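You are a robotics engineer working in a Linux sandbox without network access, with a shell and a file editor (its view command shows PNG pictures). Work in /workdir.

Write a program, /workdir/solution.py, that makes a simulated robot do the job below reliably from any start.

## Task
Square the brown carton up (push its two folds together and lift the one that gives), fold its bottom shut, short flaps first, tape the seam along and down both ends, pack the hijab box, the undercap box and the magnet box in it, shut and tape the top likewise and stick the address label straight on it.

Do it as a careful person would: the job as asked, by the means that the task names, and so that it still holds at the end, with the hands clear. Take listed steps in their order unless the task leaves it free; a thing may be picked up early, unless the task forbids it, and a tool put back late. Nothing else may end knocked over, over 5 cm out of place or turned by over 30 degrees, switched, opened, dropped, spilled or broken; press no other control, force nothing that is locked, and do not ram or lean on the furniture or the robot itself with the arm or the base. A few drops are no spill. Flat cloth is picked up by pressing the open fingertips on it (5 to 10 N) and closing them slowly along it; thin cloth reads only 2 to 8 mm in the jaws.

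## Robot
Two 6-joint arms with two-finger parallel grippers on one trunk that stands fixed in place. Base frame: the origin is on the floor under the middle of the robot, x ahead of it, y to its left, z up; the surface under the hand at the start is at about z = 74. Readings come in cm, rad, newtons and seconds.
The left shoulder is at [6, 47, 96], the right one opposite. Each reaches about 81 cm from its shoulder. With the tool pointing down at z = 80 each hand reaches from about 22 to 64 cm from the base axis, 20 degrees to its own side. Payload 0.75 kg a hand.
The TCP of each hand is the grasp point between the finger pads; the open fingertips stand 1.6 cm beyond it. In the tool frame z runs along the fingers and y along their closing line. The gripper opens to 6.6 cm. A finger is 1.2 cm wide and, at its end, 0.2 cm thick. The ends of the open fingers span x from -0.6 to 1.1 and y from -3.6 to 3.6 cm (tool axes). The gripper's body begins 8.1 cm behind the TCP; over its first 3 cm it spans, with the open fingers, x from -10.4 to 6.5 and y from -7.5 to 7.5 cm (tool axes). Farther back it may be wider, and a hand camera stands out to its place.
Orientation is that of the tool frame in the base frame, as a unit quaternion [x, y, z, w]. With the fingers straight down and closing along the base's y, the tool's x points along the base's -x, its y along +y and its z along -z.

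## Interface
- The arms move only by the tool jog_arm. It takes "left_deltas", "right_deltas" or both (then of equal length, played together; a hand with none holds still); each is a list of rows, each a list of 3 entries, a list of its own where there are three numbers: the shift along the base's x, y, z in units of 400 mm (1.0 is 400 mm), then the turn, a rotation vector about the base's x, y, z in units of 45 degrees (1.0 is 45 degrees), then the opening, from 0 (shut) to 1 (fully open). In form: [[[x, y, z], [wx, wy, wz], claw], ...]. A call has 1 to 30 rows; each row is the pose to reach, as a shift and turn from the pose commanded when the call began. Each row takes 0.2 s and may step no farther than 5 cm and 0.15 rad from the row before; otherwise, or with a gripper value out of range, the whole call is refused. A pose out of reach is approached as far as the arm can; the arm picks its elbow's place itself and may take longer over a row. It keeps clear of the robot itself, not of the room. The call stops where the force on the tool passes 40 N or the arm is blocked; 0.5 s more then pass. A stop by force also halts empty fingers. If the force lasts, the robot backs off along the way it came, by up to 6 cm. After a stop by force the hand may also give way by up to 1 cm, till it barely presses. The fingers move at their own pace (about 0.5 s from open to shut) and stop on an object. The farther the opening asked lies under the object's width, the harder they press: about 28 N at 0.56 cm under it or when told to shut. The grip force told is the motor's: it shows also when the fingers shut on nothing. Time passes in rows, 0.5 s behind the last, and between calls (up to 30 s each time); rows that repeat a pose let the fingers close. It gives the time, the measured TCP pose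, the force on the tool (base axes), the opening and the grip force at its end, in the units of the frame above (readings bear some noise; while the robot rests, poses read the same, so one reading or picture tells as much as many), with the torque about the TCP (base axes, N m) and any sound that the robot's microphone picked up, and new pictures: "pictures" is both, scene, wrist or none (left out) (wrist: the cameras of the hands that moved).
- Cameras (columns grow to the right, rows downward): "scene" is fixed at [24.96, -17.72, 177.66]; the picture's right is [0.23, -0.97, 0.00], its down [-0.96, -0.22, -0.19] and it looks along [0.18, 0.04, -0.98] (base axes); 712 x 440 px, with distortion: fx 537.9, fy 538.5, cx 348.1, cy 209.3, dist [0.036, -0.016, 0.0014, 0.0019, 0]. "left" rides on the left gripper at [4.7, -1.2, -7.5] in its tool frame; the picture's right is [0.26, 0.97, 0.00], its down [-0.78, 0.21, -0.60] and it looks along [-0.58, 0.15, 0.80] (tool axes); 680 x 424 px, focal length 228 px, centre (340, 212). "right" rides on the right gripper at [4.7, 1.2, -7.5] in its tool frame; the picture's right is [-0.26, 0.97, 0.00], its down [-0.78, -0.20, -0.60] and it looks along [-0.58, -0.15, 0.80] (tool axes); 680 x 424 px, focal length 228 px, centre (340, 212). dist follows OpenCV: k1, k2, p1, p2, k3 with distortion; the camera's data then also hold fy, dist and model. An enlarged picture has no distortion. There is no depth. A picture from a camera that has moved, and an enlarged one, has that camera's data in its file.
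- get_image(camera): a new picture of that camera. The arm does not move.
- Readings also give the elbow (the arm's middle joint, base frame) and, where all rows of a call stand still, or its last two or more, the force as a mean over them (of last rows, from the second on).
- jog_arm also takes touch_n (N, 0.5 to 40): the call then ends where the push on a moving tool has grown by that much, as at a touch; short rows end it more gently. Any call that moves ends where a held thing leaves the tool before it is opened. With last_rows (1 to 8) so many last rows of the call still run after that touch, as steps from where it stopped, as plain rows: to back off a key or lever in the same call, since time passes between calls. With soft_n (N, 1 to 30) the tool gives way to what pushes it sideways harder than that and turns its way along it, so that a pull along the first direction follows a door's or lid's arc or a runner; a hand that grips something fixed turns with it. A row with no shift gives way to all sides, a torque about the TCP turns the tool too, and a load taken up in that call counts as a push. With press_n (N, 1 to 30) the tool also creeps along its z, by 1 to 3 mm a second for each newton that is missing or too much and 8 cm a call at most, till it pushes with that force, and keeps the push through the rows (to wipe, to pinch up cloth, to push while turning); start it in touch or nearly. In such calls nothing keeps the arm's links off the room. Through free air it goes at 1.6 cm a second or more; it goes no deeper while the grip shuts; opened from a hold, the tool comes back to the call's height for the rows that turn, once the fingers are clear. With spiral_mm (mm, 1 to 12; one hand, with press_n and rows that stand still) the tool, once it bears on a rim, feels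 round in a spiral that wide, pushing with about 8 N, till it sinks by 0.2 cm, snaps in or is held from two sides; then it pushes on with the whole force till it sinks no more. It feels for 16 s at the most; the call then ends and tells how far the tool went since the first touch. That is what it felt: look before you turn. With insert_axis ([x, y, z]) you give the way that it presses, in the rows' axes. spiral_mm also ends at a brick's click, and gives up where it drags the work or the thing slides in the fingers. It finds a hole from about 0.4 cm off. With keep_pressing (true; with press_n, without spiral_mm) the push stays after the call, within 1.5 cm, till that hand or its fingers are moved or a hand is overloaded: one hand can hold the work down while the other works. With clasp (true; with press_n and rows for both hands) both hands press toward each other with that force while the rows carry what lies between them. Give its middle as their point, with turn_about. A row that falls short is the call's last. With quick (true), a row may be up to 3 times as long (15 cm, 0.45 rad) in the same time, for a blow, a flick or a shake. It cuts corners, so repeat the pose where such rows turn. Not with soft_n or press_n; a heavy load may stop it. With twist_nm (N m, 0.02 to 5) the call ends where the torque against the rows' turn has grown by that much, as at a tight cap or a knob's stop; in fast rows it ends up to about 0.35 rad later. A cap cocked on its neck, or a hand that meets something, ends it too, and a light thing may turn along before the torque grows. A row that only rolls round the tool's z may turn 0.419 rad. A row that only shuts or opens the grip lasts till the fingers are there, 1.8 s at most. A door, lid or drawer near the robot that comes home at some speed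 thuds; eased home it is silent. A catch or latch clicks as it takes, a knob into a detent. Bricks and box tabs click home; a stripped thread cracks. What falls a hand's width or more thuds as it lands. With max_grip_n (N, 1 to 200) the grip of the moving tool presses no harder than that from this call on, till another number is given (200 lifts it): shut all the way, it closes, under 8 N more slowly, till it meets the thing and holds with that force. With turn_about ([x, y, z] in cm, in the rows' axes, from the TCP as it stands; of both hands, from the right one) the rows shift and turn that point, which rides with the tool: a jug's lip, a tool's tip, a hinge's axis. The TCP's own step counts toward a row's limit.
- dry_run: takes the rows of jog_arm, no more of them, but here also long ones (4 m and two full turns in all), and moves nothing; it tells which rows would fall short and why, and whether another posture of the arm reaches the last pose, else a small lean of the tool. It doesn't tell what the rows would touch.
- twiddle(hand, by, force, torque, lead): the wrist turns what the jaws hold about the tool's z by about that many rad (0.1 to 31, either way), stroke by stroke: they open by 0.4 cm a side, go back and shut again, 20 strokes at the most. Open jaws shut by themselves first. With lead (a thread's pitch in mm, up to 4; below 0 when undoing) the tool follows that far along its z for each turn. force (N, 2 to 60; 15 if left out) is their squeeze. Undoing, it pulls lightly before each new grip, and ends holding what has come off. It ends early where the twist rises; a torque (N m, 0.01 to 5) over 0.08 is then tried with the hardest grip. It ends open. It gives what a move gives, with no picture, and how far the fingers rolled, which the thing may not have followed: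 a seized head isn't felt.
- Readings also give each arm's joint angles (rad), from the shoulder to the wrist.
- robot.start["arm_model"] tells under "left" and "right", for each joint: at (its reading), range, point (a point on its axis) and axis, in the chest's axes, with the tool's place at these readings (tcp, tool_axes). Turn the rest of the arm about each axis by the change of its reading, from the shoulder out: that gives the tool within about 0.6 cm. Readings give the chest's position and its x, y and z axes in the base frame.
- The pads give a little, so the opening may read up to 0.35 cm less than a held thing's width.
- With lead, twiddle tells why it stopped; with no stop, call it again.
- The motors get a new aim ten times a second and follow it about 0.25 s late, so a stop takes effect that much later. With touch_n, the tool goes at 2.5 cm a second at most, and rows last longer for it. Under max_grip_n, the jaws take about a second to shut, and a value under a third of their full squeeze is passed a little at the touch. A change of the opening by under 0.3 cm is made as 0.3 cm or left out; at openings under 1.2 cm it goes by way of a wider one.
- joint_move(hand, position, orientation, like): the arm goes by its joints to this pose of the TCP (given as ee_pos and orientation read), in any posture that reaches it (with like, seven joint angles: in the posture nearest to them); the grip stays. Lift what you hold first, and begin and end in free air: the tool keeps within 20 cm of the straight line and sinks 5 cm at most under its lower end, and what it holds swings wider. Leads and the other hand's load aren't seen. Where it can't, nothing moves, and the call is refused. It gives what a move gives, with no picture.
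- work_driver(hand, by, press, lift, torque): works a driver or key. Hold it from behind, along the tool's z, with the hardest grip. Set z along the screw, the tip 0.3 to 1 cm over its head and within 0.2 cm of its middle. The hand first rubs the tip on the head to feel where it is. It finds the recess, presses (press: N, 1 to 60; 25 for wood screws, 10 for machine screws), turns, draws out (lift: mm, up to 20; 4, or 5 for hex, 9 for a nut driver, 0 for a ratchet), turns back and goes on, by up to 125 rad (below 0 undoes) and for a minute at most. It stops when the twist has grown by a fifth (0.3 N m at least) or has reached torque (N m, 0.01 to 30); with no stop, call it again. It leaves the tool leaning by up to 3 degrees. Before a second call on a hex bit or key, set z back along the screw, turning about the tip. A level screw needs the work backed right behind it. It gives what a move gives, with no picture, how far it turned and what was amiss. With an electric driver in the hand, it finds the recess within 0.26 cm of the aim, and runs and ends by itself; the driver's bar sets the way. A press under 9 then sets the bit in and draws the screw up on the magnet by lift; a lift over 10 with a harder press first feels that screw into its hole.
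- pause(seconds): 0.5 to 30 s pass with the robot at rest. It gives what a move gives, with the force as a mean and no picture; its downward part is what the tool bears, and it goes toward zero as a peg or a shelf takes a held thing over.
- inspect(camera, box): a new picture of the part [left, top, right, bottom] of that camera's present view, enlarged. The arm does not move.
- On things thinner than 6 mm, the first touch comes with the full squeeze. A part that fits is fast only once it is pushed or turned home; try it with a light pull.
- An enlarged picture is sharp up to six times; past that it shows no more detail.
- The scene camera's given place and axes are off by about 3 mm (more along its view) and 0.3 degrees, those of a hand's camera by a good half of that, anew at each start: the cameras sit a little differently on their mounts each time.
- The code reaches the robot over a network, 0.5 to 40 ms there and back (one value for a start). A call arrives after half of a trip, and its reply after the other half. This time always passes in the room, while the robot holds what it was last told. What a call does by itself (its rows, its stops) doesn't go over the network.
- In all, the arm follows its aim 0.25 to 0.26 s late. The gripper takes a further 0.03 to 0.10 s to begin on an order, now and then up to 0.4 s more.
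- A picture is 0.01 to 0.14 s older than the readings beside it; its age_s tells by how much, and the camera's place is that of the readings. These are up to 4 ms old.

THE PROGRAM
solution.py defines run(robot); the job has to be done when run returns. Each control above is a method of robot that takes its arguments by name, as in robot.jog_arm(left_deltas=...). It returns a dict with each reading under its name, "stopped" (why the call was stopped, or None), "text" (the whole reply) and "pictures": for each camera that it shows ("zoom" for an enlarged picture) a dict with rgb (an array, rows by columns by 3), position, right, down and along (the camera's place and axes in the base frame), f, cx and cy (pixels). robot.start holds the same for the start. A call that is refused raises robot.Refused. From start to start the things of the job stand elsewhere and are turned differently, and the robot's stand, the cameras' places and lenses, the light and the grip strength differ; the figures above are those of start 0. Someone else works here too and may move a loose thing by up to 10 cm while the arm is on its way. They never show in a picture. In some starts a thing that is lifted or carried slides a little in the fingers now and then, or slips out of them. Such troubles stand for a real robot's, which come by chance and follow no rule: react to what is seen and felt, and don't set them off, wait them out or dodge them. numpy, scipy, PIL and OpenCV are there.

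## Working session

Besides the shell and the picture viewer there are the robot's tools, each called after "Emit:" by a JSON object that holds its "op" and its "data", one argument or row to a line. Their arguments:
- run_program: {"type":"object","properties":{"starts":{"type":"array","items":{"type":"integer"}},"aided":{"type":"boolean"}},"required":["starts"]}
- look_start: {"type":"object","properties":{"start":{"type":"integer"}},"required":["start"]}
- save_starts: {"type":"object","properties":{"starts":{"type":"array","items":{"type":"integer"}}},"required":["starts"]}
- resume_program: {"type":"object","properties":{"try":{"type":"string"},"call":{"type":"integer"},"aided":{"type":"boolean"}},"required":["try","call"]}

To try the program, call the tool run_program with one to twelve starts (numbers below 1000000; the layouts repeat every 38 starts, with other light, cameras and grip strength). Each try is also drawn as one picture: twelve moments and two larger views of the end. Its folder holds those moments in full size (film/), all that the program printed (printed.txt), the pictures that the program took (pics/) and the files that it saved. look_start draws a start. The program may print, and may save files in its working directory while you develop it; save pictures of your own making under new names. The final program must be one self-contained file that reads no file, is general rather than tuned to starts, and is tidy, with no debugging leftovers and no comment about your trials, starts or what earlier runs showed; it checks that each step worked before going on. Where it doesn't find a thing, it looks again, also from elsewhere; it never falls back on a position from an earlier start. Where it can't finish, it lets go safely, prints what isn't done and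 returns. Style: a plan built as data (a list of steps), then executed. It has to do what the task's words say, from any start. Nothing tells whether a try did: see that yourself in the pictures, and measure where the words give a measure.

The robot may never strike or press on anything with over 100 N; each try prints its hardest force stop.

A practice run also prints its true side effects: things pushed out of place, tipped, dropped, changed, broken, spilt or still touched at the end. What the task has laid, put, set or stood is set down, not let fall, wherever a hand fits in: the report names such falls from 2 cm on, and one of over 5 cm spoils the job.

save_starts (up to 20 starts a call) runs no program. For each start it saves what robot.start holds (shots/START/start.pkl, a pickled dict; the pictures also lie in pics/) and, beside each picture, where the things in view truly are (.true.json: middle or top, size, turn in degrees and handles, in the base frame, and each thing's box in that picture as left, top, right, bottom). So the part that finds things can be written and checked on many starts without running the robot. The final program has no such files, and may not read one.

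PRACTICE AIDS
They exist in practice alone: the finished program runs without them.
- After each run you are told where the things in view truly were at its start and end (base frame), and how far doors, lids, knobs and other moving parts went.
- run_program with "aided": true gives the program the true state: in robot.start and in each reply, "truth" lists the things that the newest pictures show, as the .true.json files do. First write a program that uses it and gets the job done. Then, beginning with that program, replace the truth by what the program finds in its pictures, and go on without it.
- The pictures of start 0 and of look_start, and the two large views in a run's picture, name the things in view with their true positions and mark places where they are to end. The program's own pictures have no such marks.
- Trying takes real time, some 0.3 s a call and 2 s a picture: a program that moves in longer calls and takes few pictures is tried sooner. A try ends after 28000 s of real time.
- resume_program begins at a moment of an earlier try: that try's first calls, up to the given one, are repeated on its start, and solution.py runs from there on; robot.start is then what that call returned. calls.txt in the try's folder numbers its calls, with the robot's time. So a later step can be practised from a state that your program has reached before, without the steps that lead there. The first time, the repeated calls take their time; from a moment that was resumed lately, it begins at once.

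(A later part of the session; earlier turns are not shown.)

```bash
cd /workdir; cat src/20_arms.py
```

```text
# --------------------------------------------------------------------------------------------
# The arms
# --------------------------------------------------------------------------------------------

TIP = 1.6
OPENING = 6.6
SHOULDER = {'left': vec(6, 47, 96), 'right': vec(6, -47, 96)}
MIRROR = {'left': -1, 'right': 1}
UPPER_ARM, FOREARM, WRIST_TO_TCP = vec(6, 0, 30), 30.0, 20.0
ARM_LENGTH = norm(UPPER_ARM) + FOREARM
JOINT_LOW = vec(-3.05, -1.81, 0.035, -3.05, -1.83, -3.05)
JOINT_HIGH = vec(3.05, 1.22, 3.10, 3.05, 2.19, 3.05)
WRIST_BEND = 4
FOLDED = vec(0.1, -0.35, 2.0)
RAISED = vec(-0.35, 1.3)

# The joints are soft: their stiffness (N cm/rad), how far friction and gravity leave them behind
# their command (rad), and how uncertain the torques are that follow from this (N cm).
STIFFNESS = vec(6000, 26500, 22700, 1200, 4000, 1000)
DRAG = vec(2.2, 10, 6, 3.5, 4, 3) / 1000
SAG = vec(0.5, -6, -3.5, 0, 0, 0) / 1000
TORQUE_NOISE = vec(15, 250, 140, 6, 15, 5)

# A pose of the TCP, the opening (0 to 1) and the force to exert there. None keeps what was.
Pose = namedtuple('Pose', 'p R grip push', defaults=(None,) * 4)


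def tip_at(point, R, grip=None, push=None):
    return Pose(point - TIP * R[:, 2], R, grip, push)


def moved(pose, shift):
    return pose._replace(p=pose.p + shift)


def about_z(angle):
    sin, cos = math.sin(angle), math.cos(angle)
    return np.array([[cos, -sin, 0], [sin, cos, 0], [0, 0, 1]])


def about_y(angle):
    sin, cos = math.sin(angle), math.cos(angle)
    return np.array([[cos, 0, sin], [0, 1, 0], [-sin, 0, cos]])


def chain(hand, q):
    """The TCP's pose at these joint angles, with each joint's axis and a point on it."""
    side, shoulder = MIRROR[hand], SHOULDER[hand]
    base = about_z(side * q[0])
    elbow = shoulder + base @ about_y(q[1]) @ UPPER_ARM
    forearm = base @ about_y(q[1] + q[2])
    wrist = elbow + FOREARM * forearm[:, 2]
    rolled = forearm @ about_z(side * q[3])
    R = rolled @ about_y(q[4]) @ about_z(side * q[5])
    axes = [side * Z, base[:, 1], base[:, 1], side * forearm[:, 2], rolled[:, 1], side * R[:, 2]]
    points = [shoulder, shoulder, elbow, wrist, wrist, wrist]
    return Pose(wrist + WRIST_TO_TCP * R[:, 2], R), np.array(axes), np.array(points)


def jacobian(hand, q, point=ZERO):
    """How a point of the tool (tool axes) moves and turns with the joints."""
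    pose, axes, points = chain(hand, q)
    return np.vstack([np.cross(axes, pose.p + pose.R @ point - points).T, axes.T])


def slack(hand, pose):
    """How much farther the arm could stretch at this pose."""
    return ARM_LENGTH - norm(pose.p - WRIST_TO_TCP * pose.R[:, 2] - SHOULDER[hand])


def postures(hand, pose):
    """The joint angles for a pose, with the wrist bent one way and the other."""
    wrist = pose.p - WRIST_TO_TCP * pose.R[:, 2] - SHOULDER[hand]
    upper, crook = norm(UPPER_ARM), math.atan2(UPPER_ARM[0], UPPER_ARM[2])
    swing, side = math.atan2(wrist[1], wrist[0]), MIRROR[hand]
    bend = math.acos(min(1.0, (wrist @ wrist - upper ** 2 - FOREARM ** 2) / (2 * upper * FOREARM)))
    lift = (math.atan2(norm(wrist[:2]), wrist[2]) - crook
            - math.atan2(FOREARM * math.sin(bend), upper + FOREARM * math.cos(bend)))
    M = (about_z(swing) @ about_y(lift + bend + crook)).T @ pose.R
    roll, spin = math.atan2(M[1, 2], M[0, 2]), math.atan2(M[2, 1], -M[2, 0])
    pitch = math.acos(min(1.0, max(-1.0, M[2, 2])))
    return [vec(side * swing, lift, bend + crook, side * wrap(roll + half, math.tau), sign * pitch,
                side * wrap(spin + half, math.tau)) for sign, half in ((1, 0), (-1, math.pi))]


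def posture_near(hand, pose, near):
    options = postures(hand, pose)
    for q in options:
        q[3::2] = near[3::2] + wrap(q[3::2] - near[3::2], math.tau)
    return min(options, key=lambda q: np.abs(q - near).sum())


def blend(a, b, share):
    R = matrix(share * rotvec(b.R @ a.R.T)) @ a.R
    push = None if a.push is None or b.push is None else a.push + share * (b.push - a.push)
    return Pose(a.p + share * (b.p - a.p), R, b.grip, push)


def steps_between(a, b, length, angle):
    return max(1, math.ceil(max(norm(b.p - a.p) / length, norm(rotvec(b.R @ a.R.T)) / angle) - 1e-6))


def best_posture(hand, path):
    """The posture to begin a path in, and how easily the arm follows it (over 0 if it can)."""
    poses = [path[0]]
    for a, b in zip(path, path[1:]):
        count = steps_between(a, b, 6, 0.2)
        poses += [blend(a, b, (i + 1) / count) for i in range(count)]
    reach = (min(slack(hand, pose) for pose in poses) - 3.5) / 10
    options = []
    for first in postures(hand, path[0]):
        Q = np.array(list(itertools.accumulate(poses, lambda q, pose: posture_near(hand, pose, q),
                                               initial=first)))
        margin = min((Q - JOINT_LOW).min(), (JOINT_HIGH - Q).min(),
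                     (Q[:, WRIST_BEND] * np.sign(first[WRIST_BEND])).min() - 0.1) - 0.08
        options.append((min(margin, 0.4) - 0.04 * np.abs(Q[:, 3]).mean(), margin, first))
    _, margin, first = max(options, key=lambda option: option[0])
    return first, min(reach, margin)


class Arm:
    """One arm: where it is meant to be, what it is told, and where it is."""

    def __init__(self, hand, reading):
        self.hand, self.offsets = hand, np.zeros(6)
        self.empty()
        self.read(reading)
        self.restart(min(1.0, self.opening / OPENING))

    def empty(self):
        self.carry(TIP * Z, 0.0, ZERO, np.zeros((0, 3)))

    def carry(self, point, weight, centre, extent):
        """Notes the held thing: where it works, its weight and centre, and its outer points."""
        self.point, self.weight, self.centre, self.extent = point, weight, centre, extent

    def read(self, reading):
        self.reported = Pose(vec(*reading[self.hand + '_ee_pos']),
                             Rotation.from_quat(reading[self.hand + '_orientation']).as_matrix())
        self.motors = posture_near(self.hand, self.reported,
                                   np.delete(reading[self.hand + '_joint angles'], 2))
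        self.opening = reading[self.hand + '_opening']

    @property
    def joints(self):
        return self.motors + self.offsets

    @property
    def pose(self):
        return chain(self.hand, self.joints)[0]

    def restart(self, grip):
        """Takes the measured pose as the commanded one, as the robot does after a stop."""
        self.told, self.goal = self.reported, self.pose._replace(grip=grip, push=ZERO)
        self.q, self.drag, self.bias, self.trim = self.joints, np.zeros(6), SAG, np.zeros(6)

    def _holding_torque(self, q):
        return self.weight * jacobian(self.hand, q, self.centre)[2]

    def aim(self, goal):
        """The command that brings the soft arm to a goal and makes it push there."""
        q = posture_near(self.hand, goal, self.q)
        self.drag = np.clip(self.drag + (q - self.q) / 0.003, -1, 1)
        self.q, self.goal = q, goal
        torque = goal.push @ jacobian(self.hand, q, self.point)[:3] + self._holding_torque(q)
        lead = DRAG * (1 + self.weight / 12) * self.drag + self.bias + torque / STIFFNESS
        motors = chain(self.hand, q - self.offsets)[0]
        lead = self.trim + jacobian(self.hand, q - self.offsets) @ lead
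        command = Pose(motors.p + lead[:3], matrix(lead[3:]) @ motors.R, goal.grip)
        inward = unit(SHOULDER[self.hand] - command.p + WRIST_TO_TCP * command.R[:, 2])
        return moved(command, max(0.0, 1.2 - slack(self.hand, command)) * inward)

    def at(self, place, R, grip=None, push=None):
        """The pose that puts the working point at a place."""
        return Pose(place - R @ self.point, R, grip, push)

    def place(self):
        """Where the working point is."""
        return self.pose.p + self.pose.R @ self.point

    def lag(self):
        """How far the working point is short of its goal."""
        return self.goal.p + self.goal.R @ self.point - self.place()

    def correct(self):
        """Takes up what the arm falls short by in free air."""
        shift = np.clip(self.goal.p - self.pose.p, -1.5, 1.5)
        twist = np.clip(rotvec(self.goal.R @ self.pose.R.T), -0.06, 0.06)
        self.trim = self.trim + 0.8 * np.r_[shift, twist]

    def nudge(self, shift):
        self.trim = self.trim + np.r_[shift, ZERO]

    def force(self, free=None):
        """The force on the working point, from how far the joints yield.

        free is a direction in which the force is known to be small.
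        """
        q, told = self.joints, posture_near(self.hand, self.told, self.motors)
        yielded = self.motors - told + SAG + DRAG * self.drag
        torque = (STIFFNESS * yielded + self._holding_torque(q)) / TORQUE_NOISE
        lever = jacobian(self.hand, q, self.point)[:3].T / TORQUE_NOISE[:, None]
        if free is not None:
            lever, torque = np.vstack([lever, free / 1.5]), np.r_[torque, 0]
        return np.linalg.lstsq(lever, torque, rcond=None)[0]

    def give(self, direction):
        """How far the working point yields to one newton."""
        lever = direction @ jacobian(self.hand, self.q, self.point)[:3]
        return float((lever ** 2 / STIFFNESS).sum())


def hand_points(grip):
    """Points on the outside of a hand (tool axes): fingers, rail, camera, bracket and wrist."""
    half = grip * OPENING / 2
    points = [(x * (0.6 + 0.34 * back), y * min(half + 0.2 + 0.5 * back, 6.5), TIP - back)
              for back in (0, 1.2, 2.5, 4, 6.5) for x in (-1, 0, 1) for y in (-1, 1)]
    points += [(x, y, z) for x in (-2, 2) for y in (-7.5, -4, 0, 4, 7.5) for z in (-8.1, -11.1)]
    points += [(x, y, z) for x in (-10.4, -7) for y in (-2.2, 2.2) for z in (-8.1, -12)]
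    points += [(6.5, y, z) for y in (-2.5, 0, 2.5) for z in (-6.8, -9.5)]
    points += [(x, y, z) for x in (-3.5, 3.5) for y in (-3.5, 3.5) for z in (-15, -19, -23)]
    return np.array(points, float)


def outer_points(pose, extent=np.zeros((0, 3))):
    return pose.p + np.vstack([hand_points(pose.grip), extent]) @ pose.R.T


def sweep(hand, start, end, lift):
    """Poses along a straight line of the joints, with the arm raised in between."""
    shares = np.linspace(0, 1, 8 + math.ceil(np.abs(end - start).sum() / 0.02))[:, None]
    line = start + shares * (end - start)
    line[:, 1:3] += lift * np.clip(5 * np.minimum(shares, 1 - shares), 0, 1) * (RAISED - line[:, 1:3])
    poses = [chain(hand, q)[0] for q in line]
    kept = poses[:1]
    for pose, following in zip(poses[1:], poses[2:]):
        if steps_between(kept[-1], following, 4.4, 0.135) > 1:
            kept.append(pose)
    return kept[1:] + poses[-1:]


class Body:
    """Both arms, moved together."""

    def __init__(self, robot, room):
        self.robot, self.room = robot, room
        self.left, self.right = self.arms = Arm('left', robot.start), Arm('right', robot.start)
        self.heard = ''

    def _take(self, reading):
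        self.heard += reading['text']
        for arm in self.arms:
            arm.read(reading)

    def _jog(self, commands, options):
        rows = {arm.hand + '_deltas': [[((c.p - arm.told.p) / 40).tolist(),
                                        (rotvec(c.R @ arm.told.R.T) / (math.pi / 4)).tolist(),
                                        float(np.clip(c.grip, 0, 1))] for c in path]
                for arm, path in commands.items()}
        reading = self.robot.jog_arm(**rows, **options)
        self._take(reading)
        for arm, path in commands.items():
            arm.told = path[-1]
        if reading['stopped'] or 'out of reach' in reading['text']:
            for arm in self.arms if reading['stopped'] else commands:
                arm.restart(arm.goal.grip)
            return reading['stopped'] or 'a pose was out of reach'
        return None

    def move(self, waypoints, speed=4.0, spin=0.12, hold=0, may_stop=False, **options):
        """Follows straight lines through waypoints, each a pose for every arm that moves.

        speed and spin are cm and rad to a row. Tells whether the arms got to the end.
        """
        arms = list(waypoints[0])
        last, goals = {arm: arm.goal for arm in arms}, []
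        for waypoint in waypoints:
            full = {arm: Pose(*(old if new is None else new
                                for old, new in zip(last[arm], waypoint[arm]))) for arm in arms}
            count = max(max(steps_between(last[arm], full[arm], speed, spin),
                            math.ceil(norm(full[arm].push - last[arm].push) / 2.5)) for arm in arms)
            goals += [{arm: blend(last[arm], full[arm], (i + 1) / count) for arm in arms}
                      for i in range(count)]
            last = full
        goals += [last] * hold
        self.heard = ''
        while goals:
            commands = {arm: [arm.told] for arm in arms}
            while goals and len(commands[arms[0]]) < 26 and all(
                    norm(rotvec(goals[0][arm].R @ arm.told.R.T)) < 2.7 for arm in arms):
                aims = {arm: arm.aim(goal) for arm, goal in goals.pop(0).items()}
                count = max(steps_between(commands[arm][-1], aims[arm], 4.9, 0.148) for arm in arms)
                for arm, path in commands.items():
                    path += [blend(path[-1], aims[arm], (i + 1) / count) for i in range(count)]
            why = self._jog({arm: path[1:] for arm, path in commands.items()}, options)
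            if why and may_stop:
                return False
            if why:
                raise Trouble(f'the arm stopped ({why})')
        return True

    def go(self, arm, *poses, **options):
        return self.move([{arm: pose} for pose in poses], **options)

    def shift(self, arm, by, **options):
        return self.go(arm, Pose(arm.goal.p + by), **options)

    def wait(self, seconds):
        self._take(self.robot.pause(seconds=seconds))

    def settle(self, *arms, times=1):
        """Brings arms that are in free air onto their goals."""
        for _ in range(times):
            for arm in arms:
                arm.correct()
            self.move([{arm: Pose() for arm in arms}])
        for arm in arms:
            arm.correct()

    def level(self, arm, tolerance=0.06):
        """Works the arm through its friction to just the height of its goal."""
        for _ in range(8):
            short = arm.goal.p[2] - arm.pose.p[2]
            if abs(short) < tolerance:
                return
            change = np.r_[np.linalg.solve(jacobian(arm.hand, arm.q)[:3, :3], short * Z), ZERO]
            reverses = (change * arm.drag < 0) & (np.abs(change) > 0.001)
            arm.drag = np.where(reverses, np.sign(change) / 2, arm.drag)
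            arm.bias = arm.bias + change
            self.go(arm, Pose())

    def flip_wrist(self, arm):
        """Bends a nearly straight wrist over to its other side, which jogging cannot do."""
        q = arm.q - arm.offsets
        q[WRIST_BEND] *= -1
        pose = chain(arm.hand, q)[0]
        reading = self.robot.joint_move(hand=arm.hand, position=pose.p.tolist(),
                                        orientation=Rotation.from_matrix(pose.R).as_quat().tolist(),
                                        like=np.insert(q, 2, 0).tolist())
        self._take(reading)
        arm.restart(arm.goal.grip)
        if reading['stopped']:
            raise Trouble(f"the arm stopped ({reading['stopped']})")
        arm.told = pose

    def _route(self, arm, end, grip):
        """The lowest sweep to a posture that keeps the hand and its load clear of the room."""
        def clearance(pose):
            points = outer_points(pose._replace(grip=grip), arm.extent)
            return min(self.room.clearance(points), points[:, 2].min() - TABLE)

        wanted = min(3.0, 0.8 * clearance(arm.goal), 0.8 * clearance(chain(arm.hand, end)[0]))
        routes = []
        for lift in (0, 0.15, 0.3, 0.5, 0.8):
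            poses = sweep(arm.hand, arm.q, end, lift)
            routes.append((min(wanted, *map(clearance, poses)), -lift, poses))
            if routes[-1][0] >= wanted:
                break
        return [pose._replace(grip=grip, push=ZERO) for pose in max(routes, key=lambda r: r[:2])[2]]

    def _sweep(self, ends, grips):
        routes = {arm: self._route(arm, end, grips[arm]) for arm, end in ends.items()}
        for arm in ends:
            arm.trim, arm.bias = np.zeros(6), SAG
        self.move([{arm: route[min(i, len(route) - 1)] for arm, route in routes.items()}
                   for i in range(max(map(len, routes.values())))], speed=4.5, spin=0.14)

    def travel(self, waypoints):
        """Swings the arms through free air to the first waypoint, in postures that suit them all."""
        ends, grips, folded = {}, {}, {}
        for arm, first in waypoints[0].items():
            ends[arm], ease = best_posture(arm.hand, [waypoint[arm] for waypoint in waypoints])
            if ease < -0.2:
                raise Trouble(f'the {arm.hand} arm cannot reach that')
            grips[arm] = arm.goal.grip if first.grip is None else first.grip
            bend = arm.q[WRIST_BEND]
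            if bend * ends[arm][WRIST_BEND] < 0:
                rolls = ends[arm] if bend > 0 else arm.q
                folded[arm] = np.r_[FOLDED, rolls[3], math.copysign(0.3, bend), rolls[5]]
        if folded:
            self._sweep(folded, grips)
        for arm in folded:
            self.flip_wrist(arm)
        self._sweep(ends, grips)
        for arm, end in ends.items():
            if np.abs(arm.joints - end).max() > 0.5:
                raise Trouble(f'the {arm.hand} arm took another posture')
            arm.correct()

    def reach(self, arm, *poses):
        self.travel([{arm: pose} for pose in poses])


Block = namedtuple('Block', 'place length width height')


def block_distance(block, points):
    local = block.place.local(points)
    beyond = np.stack([np.abs(local[..., 0]) - block.length / 2,
                       np.abs(local[..., 1]) - block.width / 2, local[..., 2] - block.height], -1)
    return np.linalg.norm(np.maximum(beyond, 0), axis=-1) + np.minimum(beyond.max(axis=-1), 0)


class Room:
    """What stands in the hands' way: known things as blocks, and other clutter as maps."""

    CORNER, CELLS, CELL = vec(15, -85), (150, 300), 0.5
    LOW, TALL = 4.5, 30.0

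    def __init__(self):
        self.blocks = {'platform': Block(Place(0, 0, 0), 42, 140, 10.5)}
        self.edge = 25.0
        self.clutter, self.free = {}, np.zeros(self.CELLS)

    def cells(self):
        index = np.moveaxis(np.indices(self.CELLS), 0, -1)
        return np.dstack([self.CORNER + self.CELL * index, np.full(self.CELLS, TABLE)])

    def chart(self, low, tall, free):
        """Takes the cells that hold low or tall clutter, and those that are free."""
        self.clutter = {height: self.CELL * ndimage.distance_transform_edt(~mask)
                        for height, mask in ((self.LOW, low), (self.TALL, tall)) if mask.any()}
        self.free = self.CELL * ndimage.distance_transform_edt(free)

    def _read(self, chart, points):
        index = np.moveaxis((points[..., :2] - self.CORNER) / self.CELL, -1, 0)
        return ndimage.map_coordinates(chart, index, order=1, mode='nearest')

    def elbow_room(self, points):
        """How far points lie inside the free part of the table."""
        return self._read(self.free, points)

    def distances(self, points, without=()):
        """How far points are from everything on the table but the things named."""
        found = [np.hypot(self._read(chart, points), np.maximum(points[..., 2] - TABLE - height, 0))
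                 for height, chart in self.clutter.items()]
        found += [block_distance(block, points) for name, block in self.blocks.items()
                  if name not in without]
        return np.min(found, axis=0)

    def clearance(self, points, without=()):
        return float(self.distances(points, without).min())
```

```bash
cd /workdir; cat src/30_sight.py src/35_things.py
```

```text
# --------------------------------------------------------------------------------------------
# Pictures
# --------------------------------------------------------------------------------------------

# A tint is (log red/green, log blue/green). Pictures are balanced to give wood and card this one.
WOOD_TINT = vec(0.20, -0.29)

# Hue is the bearing of the tint, depth its length, and light the log brightness over the wood's.
# Pale colours burn out to white in a bright picture.
Colour = namedtuple('Colour', 'hue spread depth light pale', defaults=(False,))
WOOD = Colour(-55, 20, (0.17, 0.75), (-1.0, 0.5))
BARE_TABLE = Colour(-55, 17, (0.17, 0.56), (-0.75, 0.45))
PINK = Colour(0, 27, (0.11, 0.70), (-1.2, 1.0), pale=True)
GREEN = Colour(-118, 35, (0.09, 0.70), (-1.0, 0.8))
BLUE = Colour(122, 35, (0.15, 1.00), (-1.0, 0.8))
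RED = Colour(-3, 22, (0.33, 2.50), (-0.9, 0.8))
AMBER = Colour(-58, 16, (0.56, 3.00), (-1.6, 0.5))
GREY = Colour(0, 360, (-1.0, 0.19), (-3.0, 0.3))
WHITE = Colour(0, 360, (-1.0, 0.16), (0.27, 2.0))

EDGE_BINS = 16


def between(values, low, high, soft):
    """1 well inside the range, 0 well outside it, and a ramp of that width at its ends."""
    return np.clip(np.minimum(values - low, high - values) / soft + 0.5, 0, 1)


class View:
    """A picture together with its camera, whose given place is corrected by a shift and a twist."""

    def __init__(self, picture, shift=ZERO, twist=ZERO, balance=None):
        self.eye = vec(*picture['position']) + shift
        self.axes = np.array([picture[axis] for axis in ('right', 'down', 'along')]) @ matrix(twist).T
        self.focal = vec(picture['f'], picture.get('fy') or picture['f'])
        self.centre = vec(picture['cx'], picture['cy'])
        self.lens = picture.get('dist')
        self.rgb = np.asarray(picture['rgb'])
        self.size = vec(*self.rgb.shape[1::-1])
        self.log = np.log(cv2.GaussianBlur(self.rgb.astype(np.float32), (0, 0), 0.8) + 4)
        tint = self.log[..., [0, 2]] - self.log[..., 1:2]
        light = self.log.mean(axis=2)
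        self.balance = balance or self._wood(tint, light)
        tint = tint + (WOOD_TINT - self.balance[0]).astype(np.float32)
        self.hue = np.degrees(np.arctan2(tint[..., 1], tint[..., 0]))
        self.depth = np.hypot(tint[..., 0], tint[..., 1])
        self.light = light - self.balance[1]

    @staticmethod
    def _wood(tint, light):
        wood = (np.abs(tint - WOOD_TINT).max(axis=2) < 0.17) & (light > 4.2)
        if wood.mean() < 0.03:
            return WOOD_TINT, 4.9
        return np.median(tint[wood], axis=0), float(np.median(light[wood]))

    def seen_from(self, origin, axes):
        """The same view in other axes, which have that origin on the table under the robot."""
        view = copy.copy(self)
        view.eye, view.axes = (self.eye - origin) @ axes + TABLE * Z, self.axes @ axes
        return view

    def project(self, points):
        seen = (np.asarray(points) - self.eye) @ self.axes.T
        depth = np.maximum(seen[..., 2], 1e-3)
        x, y = seen[..., 0] / depth, seen[..., 1] / depth
        if self.lens is not None:
            k1, k2, p1, p2, k3 = self.lens
            r2 = np.minimum(x * x + y * y, 1.5)
            gain = 1 + r2 * (k1 + r2 * (k2 + r2 * k3))
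            x, y = (x * gain + 2 * p1 * x * y + p2 * (r2 + 2 * x * x),
                    y * gain + 2 * p2 * x * y + p1 * (r2 + 2 * y * y))
        return np.stack([x, y], axis=-1) * self.focal + self.centre

    def scale(self, point):
        """Pixels to the cm at a point."""
        return self.focal[0] / max((point - self.eye) @ self.axes[2], 3.0)

    def inside(self, pixels):
        return ((pixels >= 0) & (pixels <= self.size - 1)).all(axis=-1)

    def sample(self, image, points, outside=0.0):
        pixels = self.project(points)
        values = ndimage.map_coordinates(image, [pixels[..., 1], pixels[..., 0]], order=1)
        return np.where(self.inside(pixels), values, outside)

    def likeness(self, colour):
        """How well each pixel has that colour, from 0 to 1."""
        like = (between(wrap(self.hue - colour.hue), -colour.spread, colour.spread, 10)
                * between(self.depth, *colour.depth, 0.05)
                * between(self.light, *colour.light, 0.12))
        if colour.pale:
            red, green, blue = np.moveaxis(np.exp(self.log) - 4, 2, 0)
            burnt = between(red, 247, 300, 6) * between(blue - green, -22, 30, 8)
            like = np.maximum(like, burnt)
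        return like.astype(np.float32)

    def robot(self):
        """The dark grey pixels, which may be the robot hiding something."""
        return ((self.light < -0.4) & (self.depth < 0.2) | (self.light < -1.3)).astype(np.float32)

    def share(self, colour, points):
        """The share of these points that show that colour, of those that can be seen.

        Also gives the share that can be seen.
        """
        seen = self.sample(self.robot(), points, outside=1.0) < 0.3
        like = self.sample(self.likeness(colour), points) > 0.5
        return (like & seen).sum() / max(seen.sum(), 1), seen.mean()


def grid(along, across, up, step=0.5):
    """Points that fill a level rectangle."""
    a, b = np.meshgrid(*(np.linspace(low, high, 1 + max(1, round((high - low) / step)))
                         for low, high in (along, across)), indexing='ij')
    return np.stack([a, b, np.full(a.shape, float(up))], axis=-1)


def plate(start, end, reach):
    """The four corners of a face that reaches out from the line between two points."""
    return np.array([start, end, np.add(end, reach), np.add(start, reach)], float)


def slab(along, across, up):
    return plate((along[0], across[0], up), (along[1], across[0], up), (across[1] - across[0]) * Y)


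def sides(face, drop):
    return [plate(a, b, -drop * Z) for a, b in zip(face, np.roll(face, -1, axis=0))]


def cuboid(size, foot=0.0):
    length, width, height = size
    top = slab((-length / 2, length / 2), (-width / 2, width / 2), foot + height)
    return [top] + sides(top, height)


def ring(centre, radius):
    return np.array([centre + radius * heading(angle) for angle in range(0, 360, 15)])


def hidden(points, eye, faces):
    """Which points lie behind one of the four-cornered faces."""
    rays = eye - points
    rays = rays / np.linalg.norm(rays, axis=-1, keepdims=True)
    behind = np.zeros(points.shape[:-1], bool)
    for face in faces:
        if len(face) == 4:
            a, b = face[1] - face[0], face[3] - face[0]
            a, b, across = np.linalg.inv(np.column_stack([a, b, unit(np.cross(a, b))]))
            way = (face[0] - points) @ across / (rays @ across + 1e-9)
            hit = points + way[..., None] * rays - face[0]
            behind |= (way > 0.5) & (np.abs(hit @ a - 0.5) < 0.5) & (np.abs(hit @ b - 0.5) < 0.5)
    return behind


def outline(faces, eye, count=320):
    """Points along the edges of the faces that the eye sees, and the edges' directions there."""
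    edges = [(a, b) for face in faces for a, b in zip(face, np.roll(face, -1, axis=0))]
    edges = list({tuple(np.round(a + b, 1)): (a, b) for a, b in edges if norm(b - a) > 0}.values())
    step = sum(norm(b - a) for a, b in edges) / count
    points, directions = [], []
    for a, b in edges:
        number = max(1, round(norm(b - a) / step))
        points += [a + (b - a) * (i + 0.5) / number for i in range(number)]
        directions += [unit(b - a)] * number
    points, directions = np.array(points), np.array(directions)
    seen = ~hidden(points, eye, faces)
    return points[seen], directions[seen]


class Edges:
    """The edges in a view, sorted by direction, for fitting shapes to them.

    With a colour, only the rim of what has that colour counts.
    """

    def __init__(self, view, colour=None):
        self.view = view
        image, level = (view.likeness(colour)[..., None], 0.05) if colour else (view.log, 0.012)
        gy, gx = (ndimage.gaussian_filter(image, (1, 1, 0), order=order)
                  for order in ((1, 0, 0), (0, 1, 0)))
        xx, xy, yy = (cv2.GaussianBlur((a * b).mean(axis=2), (0, 0), 1.0)
                      for a, b in ((gx, gx), (gx, gy), (gy, gy)))
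        maps = []
        for index in range(EDGE_BINS):
            sin, cos = sin_cos(index * 180 / EDGE_BINS)
            along = np.maximum(cos * cos * xx + 2 * sin * cos * xy + sin * sin * yy, 0)
            strength = np.maximum(np.sqrt(np.maximum(xx + yy - along, 0)) - 2 * np.sqrt(along), 0)
            maps.append(strength / (strength + level))
        self.maps = {0: np.array(maps)}

    def _widened(self, pixels):
        if pixels not in self.maps:
            kernel = np.ones((2 * pixels + 1,) * 2, np.uint8)
            self.maps[pixels] = np.array([
                cv2.GaussianBlur(cv2.dilate(image, kernel), (0, 0), pixels / 2)
                for image in self.maps[0]])
        return self.maps[pixels]

    def match(self, points, directions, shifts=ZERO[None], slack=0):
        """The mean edge strength along an outline, for each of its shifts."""
        way = self.view.project(points + 0.1 * directions) - self.view.project(points)
        bins = np.round(np.arctan2(way[:, 1], way[:, 0]) / np.pi * EDGE_BINS).astype(int)
        pixels = np.round(self.view.project(points + shifts[:, None])).astype(int)
        inside = self.view.inside(pixels)
        pixels[~inside] = 0
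        found = self._widened(slack)[bins % EDGE_BINS, pixels[..., 1], pixels[..., 0]]
        return (found * inside).mean(axis=1)

    def score(self, faces, place, slack=1):
        points, directions = outline(faces, place.local(self.view.eye))
        return float(self.match(place.world(points), directions @ place.axes.T, slack=slack)[0])

    def _search(self, faces, guess, reach, swing, step, keep):
        points, directions = outline(faces, guess.local(self.view.eye), 160 if keep > 1 else 400)
        turn_step = math.degrees(step / np.hypot(points[:, 0], points[:, 1]).max())
        offsets, turns = (np.arange(-round(span / each), round(span / each) + 1) * each
                          for span, each in ((reach, step), (swing, turn_step)))
        shifts = np.array([(a, b, 0) for a in offsets for b in offsets])
        slack = int(0.55 * step * self.view.scale(guess.at()))
        places = [guess._replace(yaw=guess.yaw + angle) for angle in turns]
        scores = np.array([self.match(p.world(points), directions @ p.axes.T, shifts, slack)
                           for p in places]).reshape(len(turns), len(offsets), len(offsets))
        peaks = np.argwhere(scores == ndimage.maximum_filter(scores, 3))
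        peaks = sorted(map(tuple, peaks), key=lambda peak: -scores[peak])[:keep]
        return [Place(guess.x + offsets[a], guess.y + offsets[b], places[t].yaw)
                for t, a, b in peaks], turn_step

    def fit(self, faces, guess, reach, swing):
        """The best place for a shape within reach of a guess, and how well it fits there."""
        first = max(0.4, reach / 22)
        places, first_turn = self._search(faces, guess, reach, swing, first, keep=6)
        found = []
        for place in places:
            step, turn_step = first, first_turn
            while step > 0.07:
                (place,), turn_step = self._search(faces, place, 1.2 * step,
                                                   1.2 * turn_step * (swing > 0), step / 2.5, 1)
                step /= 2.5
            found.append((self.score(faces, place), place))
        score, place = max(found)
        return place, score


# --------------------------------------------------------------------------------------------
# The things of the job
# --------------------------------------------------------------------------------------------

Box = namedtuple('Box', 'name size colour')
HIJAB = Box('hijab box', (13.5, 5.5, 3.8), PINK)
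UNDERCAP = Box('undercap box', (10.0, 5.0, 3.4), GREEN)
MAGNET = Box('magnet box', (6.5, 4.5, 2.6), BLUE)
BOXES = (HIJAB, UNDERCAP, MAGNET)

LABEL_SIZE = (11.4, 7.6)
FEEDER_HEIGHT = 7.5

# The carton's place is the middle of the wall that it lies on, or else of its footprint.
LENGTH, WIDTH, HEIGHT, FLAP = 22.0, 15.0, 10.1, 7.6
END, SIDE = 11.3, 7.7
TUBE = HEIGHT / 2 + FLAP
BANDS = ((-TUBE, -HEIGHT / 2), (-HEIGHT / 2, HEIGHT / 2), (HEIGHT / 2, TUBE))

# The height of the long flaps' hinges as the carton stands on its open top flaps or on its bottom.
BOTTOM_UP, UPRIGHT = 17.65, 10.45

# How far each upper flap is folded in from upright, and how far the walls are out of square.
Flaps = namedtuple('Flaps', 'near right far left shear', defaults=(0,))
OPEN, SHORT_FOLDED = Flaps(0, 0, 0, 0), Flaps(0, 85, 0, 85)
AJAR, SHUT = Flaps(50, 85, 50, 85), Flaps(90, 90, 90, 90)

# The tape gun lies on its side, its length along u. Heights are from its middle plane.
GUN_MIDDLE = 2.9
GUN_ROLL = vec(3.9, 0.7, 0)
GUN_ROLLER = vec(14.2, -5.0, 0)


def flat_carton():
    folds = (-LENGTH / 2, WIDTH - LENGTH / 2, LENGTH / 2 + WIDTH)
    return [slab(along, across, 0.9 + 0.2 * (along[0] > 0))
            for along in zip(folds, folds[1:]) for across in BANDS]


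def lying_carton(angle):
    """The carton on a long wall, with its short walls raised by that angle."""
    sin, cos = sin_cos(angle)
    side = (WIDTH + 0.2) * vec(cos, 0, sin)
    left, right = vec(0.1 - END, 0, 0.2), vec(END - 0.1, 0, 0.2)
    folds = (left, right, right + side, left + side, left)
    return [plate(a + low * Y, b + low * Y, (high - low) * Y)
            for a, b in zip(folds, folds[1:]) for low, high in BANDS]


def standing_carton(rim, flaps):
    sin, cos = sin_cos(flaps.shear)
    hinges = slab((-END, END), (-SIDE, SIDE), rim) @ np.array([X, vec(sin, cos, 0), Z])
    faces = sides(hinges, HEIGHT)
    if rim == BOTTOM_UP:
        faces += sides(hinges - HEIGHT * Z, FLAP)
    for a, b, angle, drop in zip(hinges, np.roll(hinges, -1, axis=0), flaps, (0, 0.35, 0, 0.35)):
        sin, cos = sin_cos(angle)
        if not drop or min(flaps.near, flaps.far) < 80:
            reach = FLAP * (sin * np.cross(Z, unit(b - a)) + cos * Z)
            faces.append(plate(a - drop * Z, b - drop * Z, reach))
    return faces


def lying_gun():
    """The outline of the gun's red parts, the handle and the hub."""
    handle = slab((-15.3, -2.3), (-3.3, -0.3), GUN_MIDDLE + 0.8)
    return [handle, ring(GUN_ROLL + (GUN_MIDDLE + 2.6) * Z, 3.6)]


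def label_face(up):
    length, width = LABEL_SIZE
    return [slab((-length / 2, length / 2), (-width / 2, width / 2), up)]


def blobs(view, colour, up, area, region=((20, 78), (-72, 55))):
    """The places of the largest patches of a colour at a height, of about that area or less."""
    points = grid(*region, TABLE + up)
    mask = ndimage.binary_closing(view.sample(view.likeness(colour), points) > 0.5, iterations=2)
    labels, count = ndimage.label(ndimage.binary_opening(mask, iterations=2))
    patches = [points[labels == index + 1][:, :2] for index in range(count)]
    patches = [p for p in patches if 0.25 * area < len(p) / 4 < 3.2 * area]
    return [Place(*p.mean(axis=0), bearing(np.linalg.eigh(np.cov(p.T))[1][:, 1]))
            for p in sorted(patches, key=len, reverse=True)[:4]]


def box_top(box, foot=0.0):
    length, width, height = box.size
    return grid((0.4 - length / 2, length / 2 - 0.4), (0.4 - width / 2, width / 2 - 0.4),
                foot + height, 0.3)


def fit_box(view, box, guess, reach, swing, foot=0.0):
    """The place of a box near a guess and how sure that is, or None if it is not there."""
    place, score = Edges(view, box.colour).fit(cuboid(box.size, foot), guess, reach, swing)
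    like, seen = view.share(box.colour, place.world(box_top(box, foot)))
    return (place, score * like) if like > 0.7 and seen > 0.25 and score > 0.25 else None


def spot_box(view, box):
    length, width, height = box.size
    fits = [fit_box(view, box, guess, 3, 90)
            for guess in blobs(view, box.colour, height, length * width, ((22, 70), (-45, 48)))]
    fits = [fit for fit in fits if fit]
    return max(fits, key=lambda fit: fit[1])[0] if fits else None


def fit_flat_carton(view, guess, reach, swing):
    place, score = Edges(view).fit(flat_carton(), guess, reach, swing)
    return place if score > 0.38 else None


def fit_lying_carton(view, guess, reach, angles):
    """The place of the lying carton and the angle of its short walls, or None."""
    edges, angle, place = Edges(view), angles[len(angles) // 2], guess
    for _ in range(3):
        place, score = edges.fit(lying_carton(angle), place, reach, 3 * reach)
        options = [(place.shifted(share * WIDTH * (sin_cos(angle)[1] - sin_cos(other)[1])), other)
                   for other in angles for share in (0, 0.5, 1)]
        place, angle = max(options, key=lambda option: edges.score(lying_carton(option[1]), option[0], 2))
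        reach = 1
    return (place, angle) if score > 0.38 else None


def fit_standing_carton(view, rim, guess, flaps, reach):
    """The place of the standing carton and the angles of its flaps, or None."""
    edges = Edges(view)

    def fit(flaps, place, reach):
        place, score = edges.fit(standing_carton(rim, flaps), place, reach, 3 * reach)
        return score, place, flaps

    loose = rim == BOTTOM_UP and flaps.left < 45
    _, place, flaps = max(fit(flaps._replace(shear=shear), guess, reach)
                          for shear in ((-24, -16, -8, 0, 8, 16, 24) if loose else (0,)))
    for name in ('near', 'far', 'right', 'left'):
        options = [flaps] + [flaps._replace(**{name: angle}) for angle in range(-90, 91, 6)]
        flaps = max(options, key=lambda option: edges.score(standing_carton(rim, option), place, 2))
    score, place, flaps = fit(flaps, place, 1)
    return (place, flaps) if score > 0.38 else None


def fit_gun(view, guess, reach, swing):
    place, score = Edges(view, RED).fit(lying_gun(), guess, reach, swing)
    return place if score > 0.45 else None


def spot_label(view):
    """The label on its dark feeder. u points from the label's free end into the feeder."""
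    fits = []
    for guess in blobs(view, WHITE, FEEDER_HEIGHT, np.prod(LABEL_SIZE), ((42, 80), (-5, 45))):
        place, score = Edges(view, WHITE).fit(label_face(FEEDER_HEIGHT), guess, 3, 90)
        for end in place.both_ways():
            rim = np.vstack([grid((-2, 8), across, FEEDER_HEIGHT).reshape(-1, 3)
                             for across in ((-5.6, -4.6), (4.6, 5.6))])
            dark = (view.sample(view.likeness(GREY), end.world(rim)) > 0.5).mean()
            if score > 0.5 and dark > 0.6 and abs(end.yaw) < 90:
                fits.append((score * dark, end))
    return max(fits)[1] if fits else None
```

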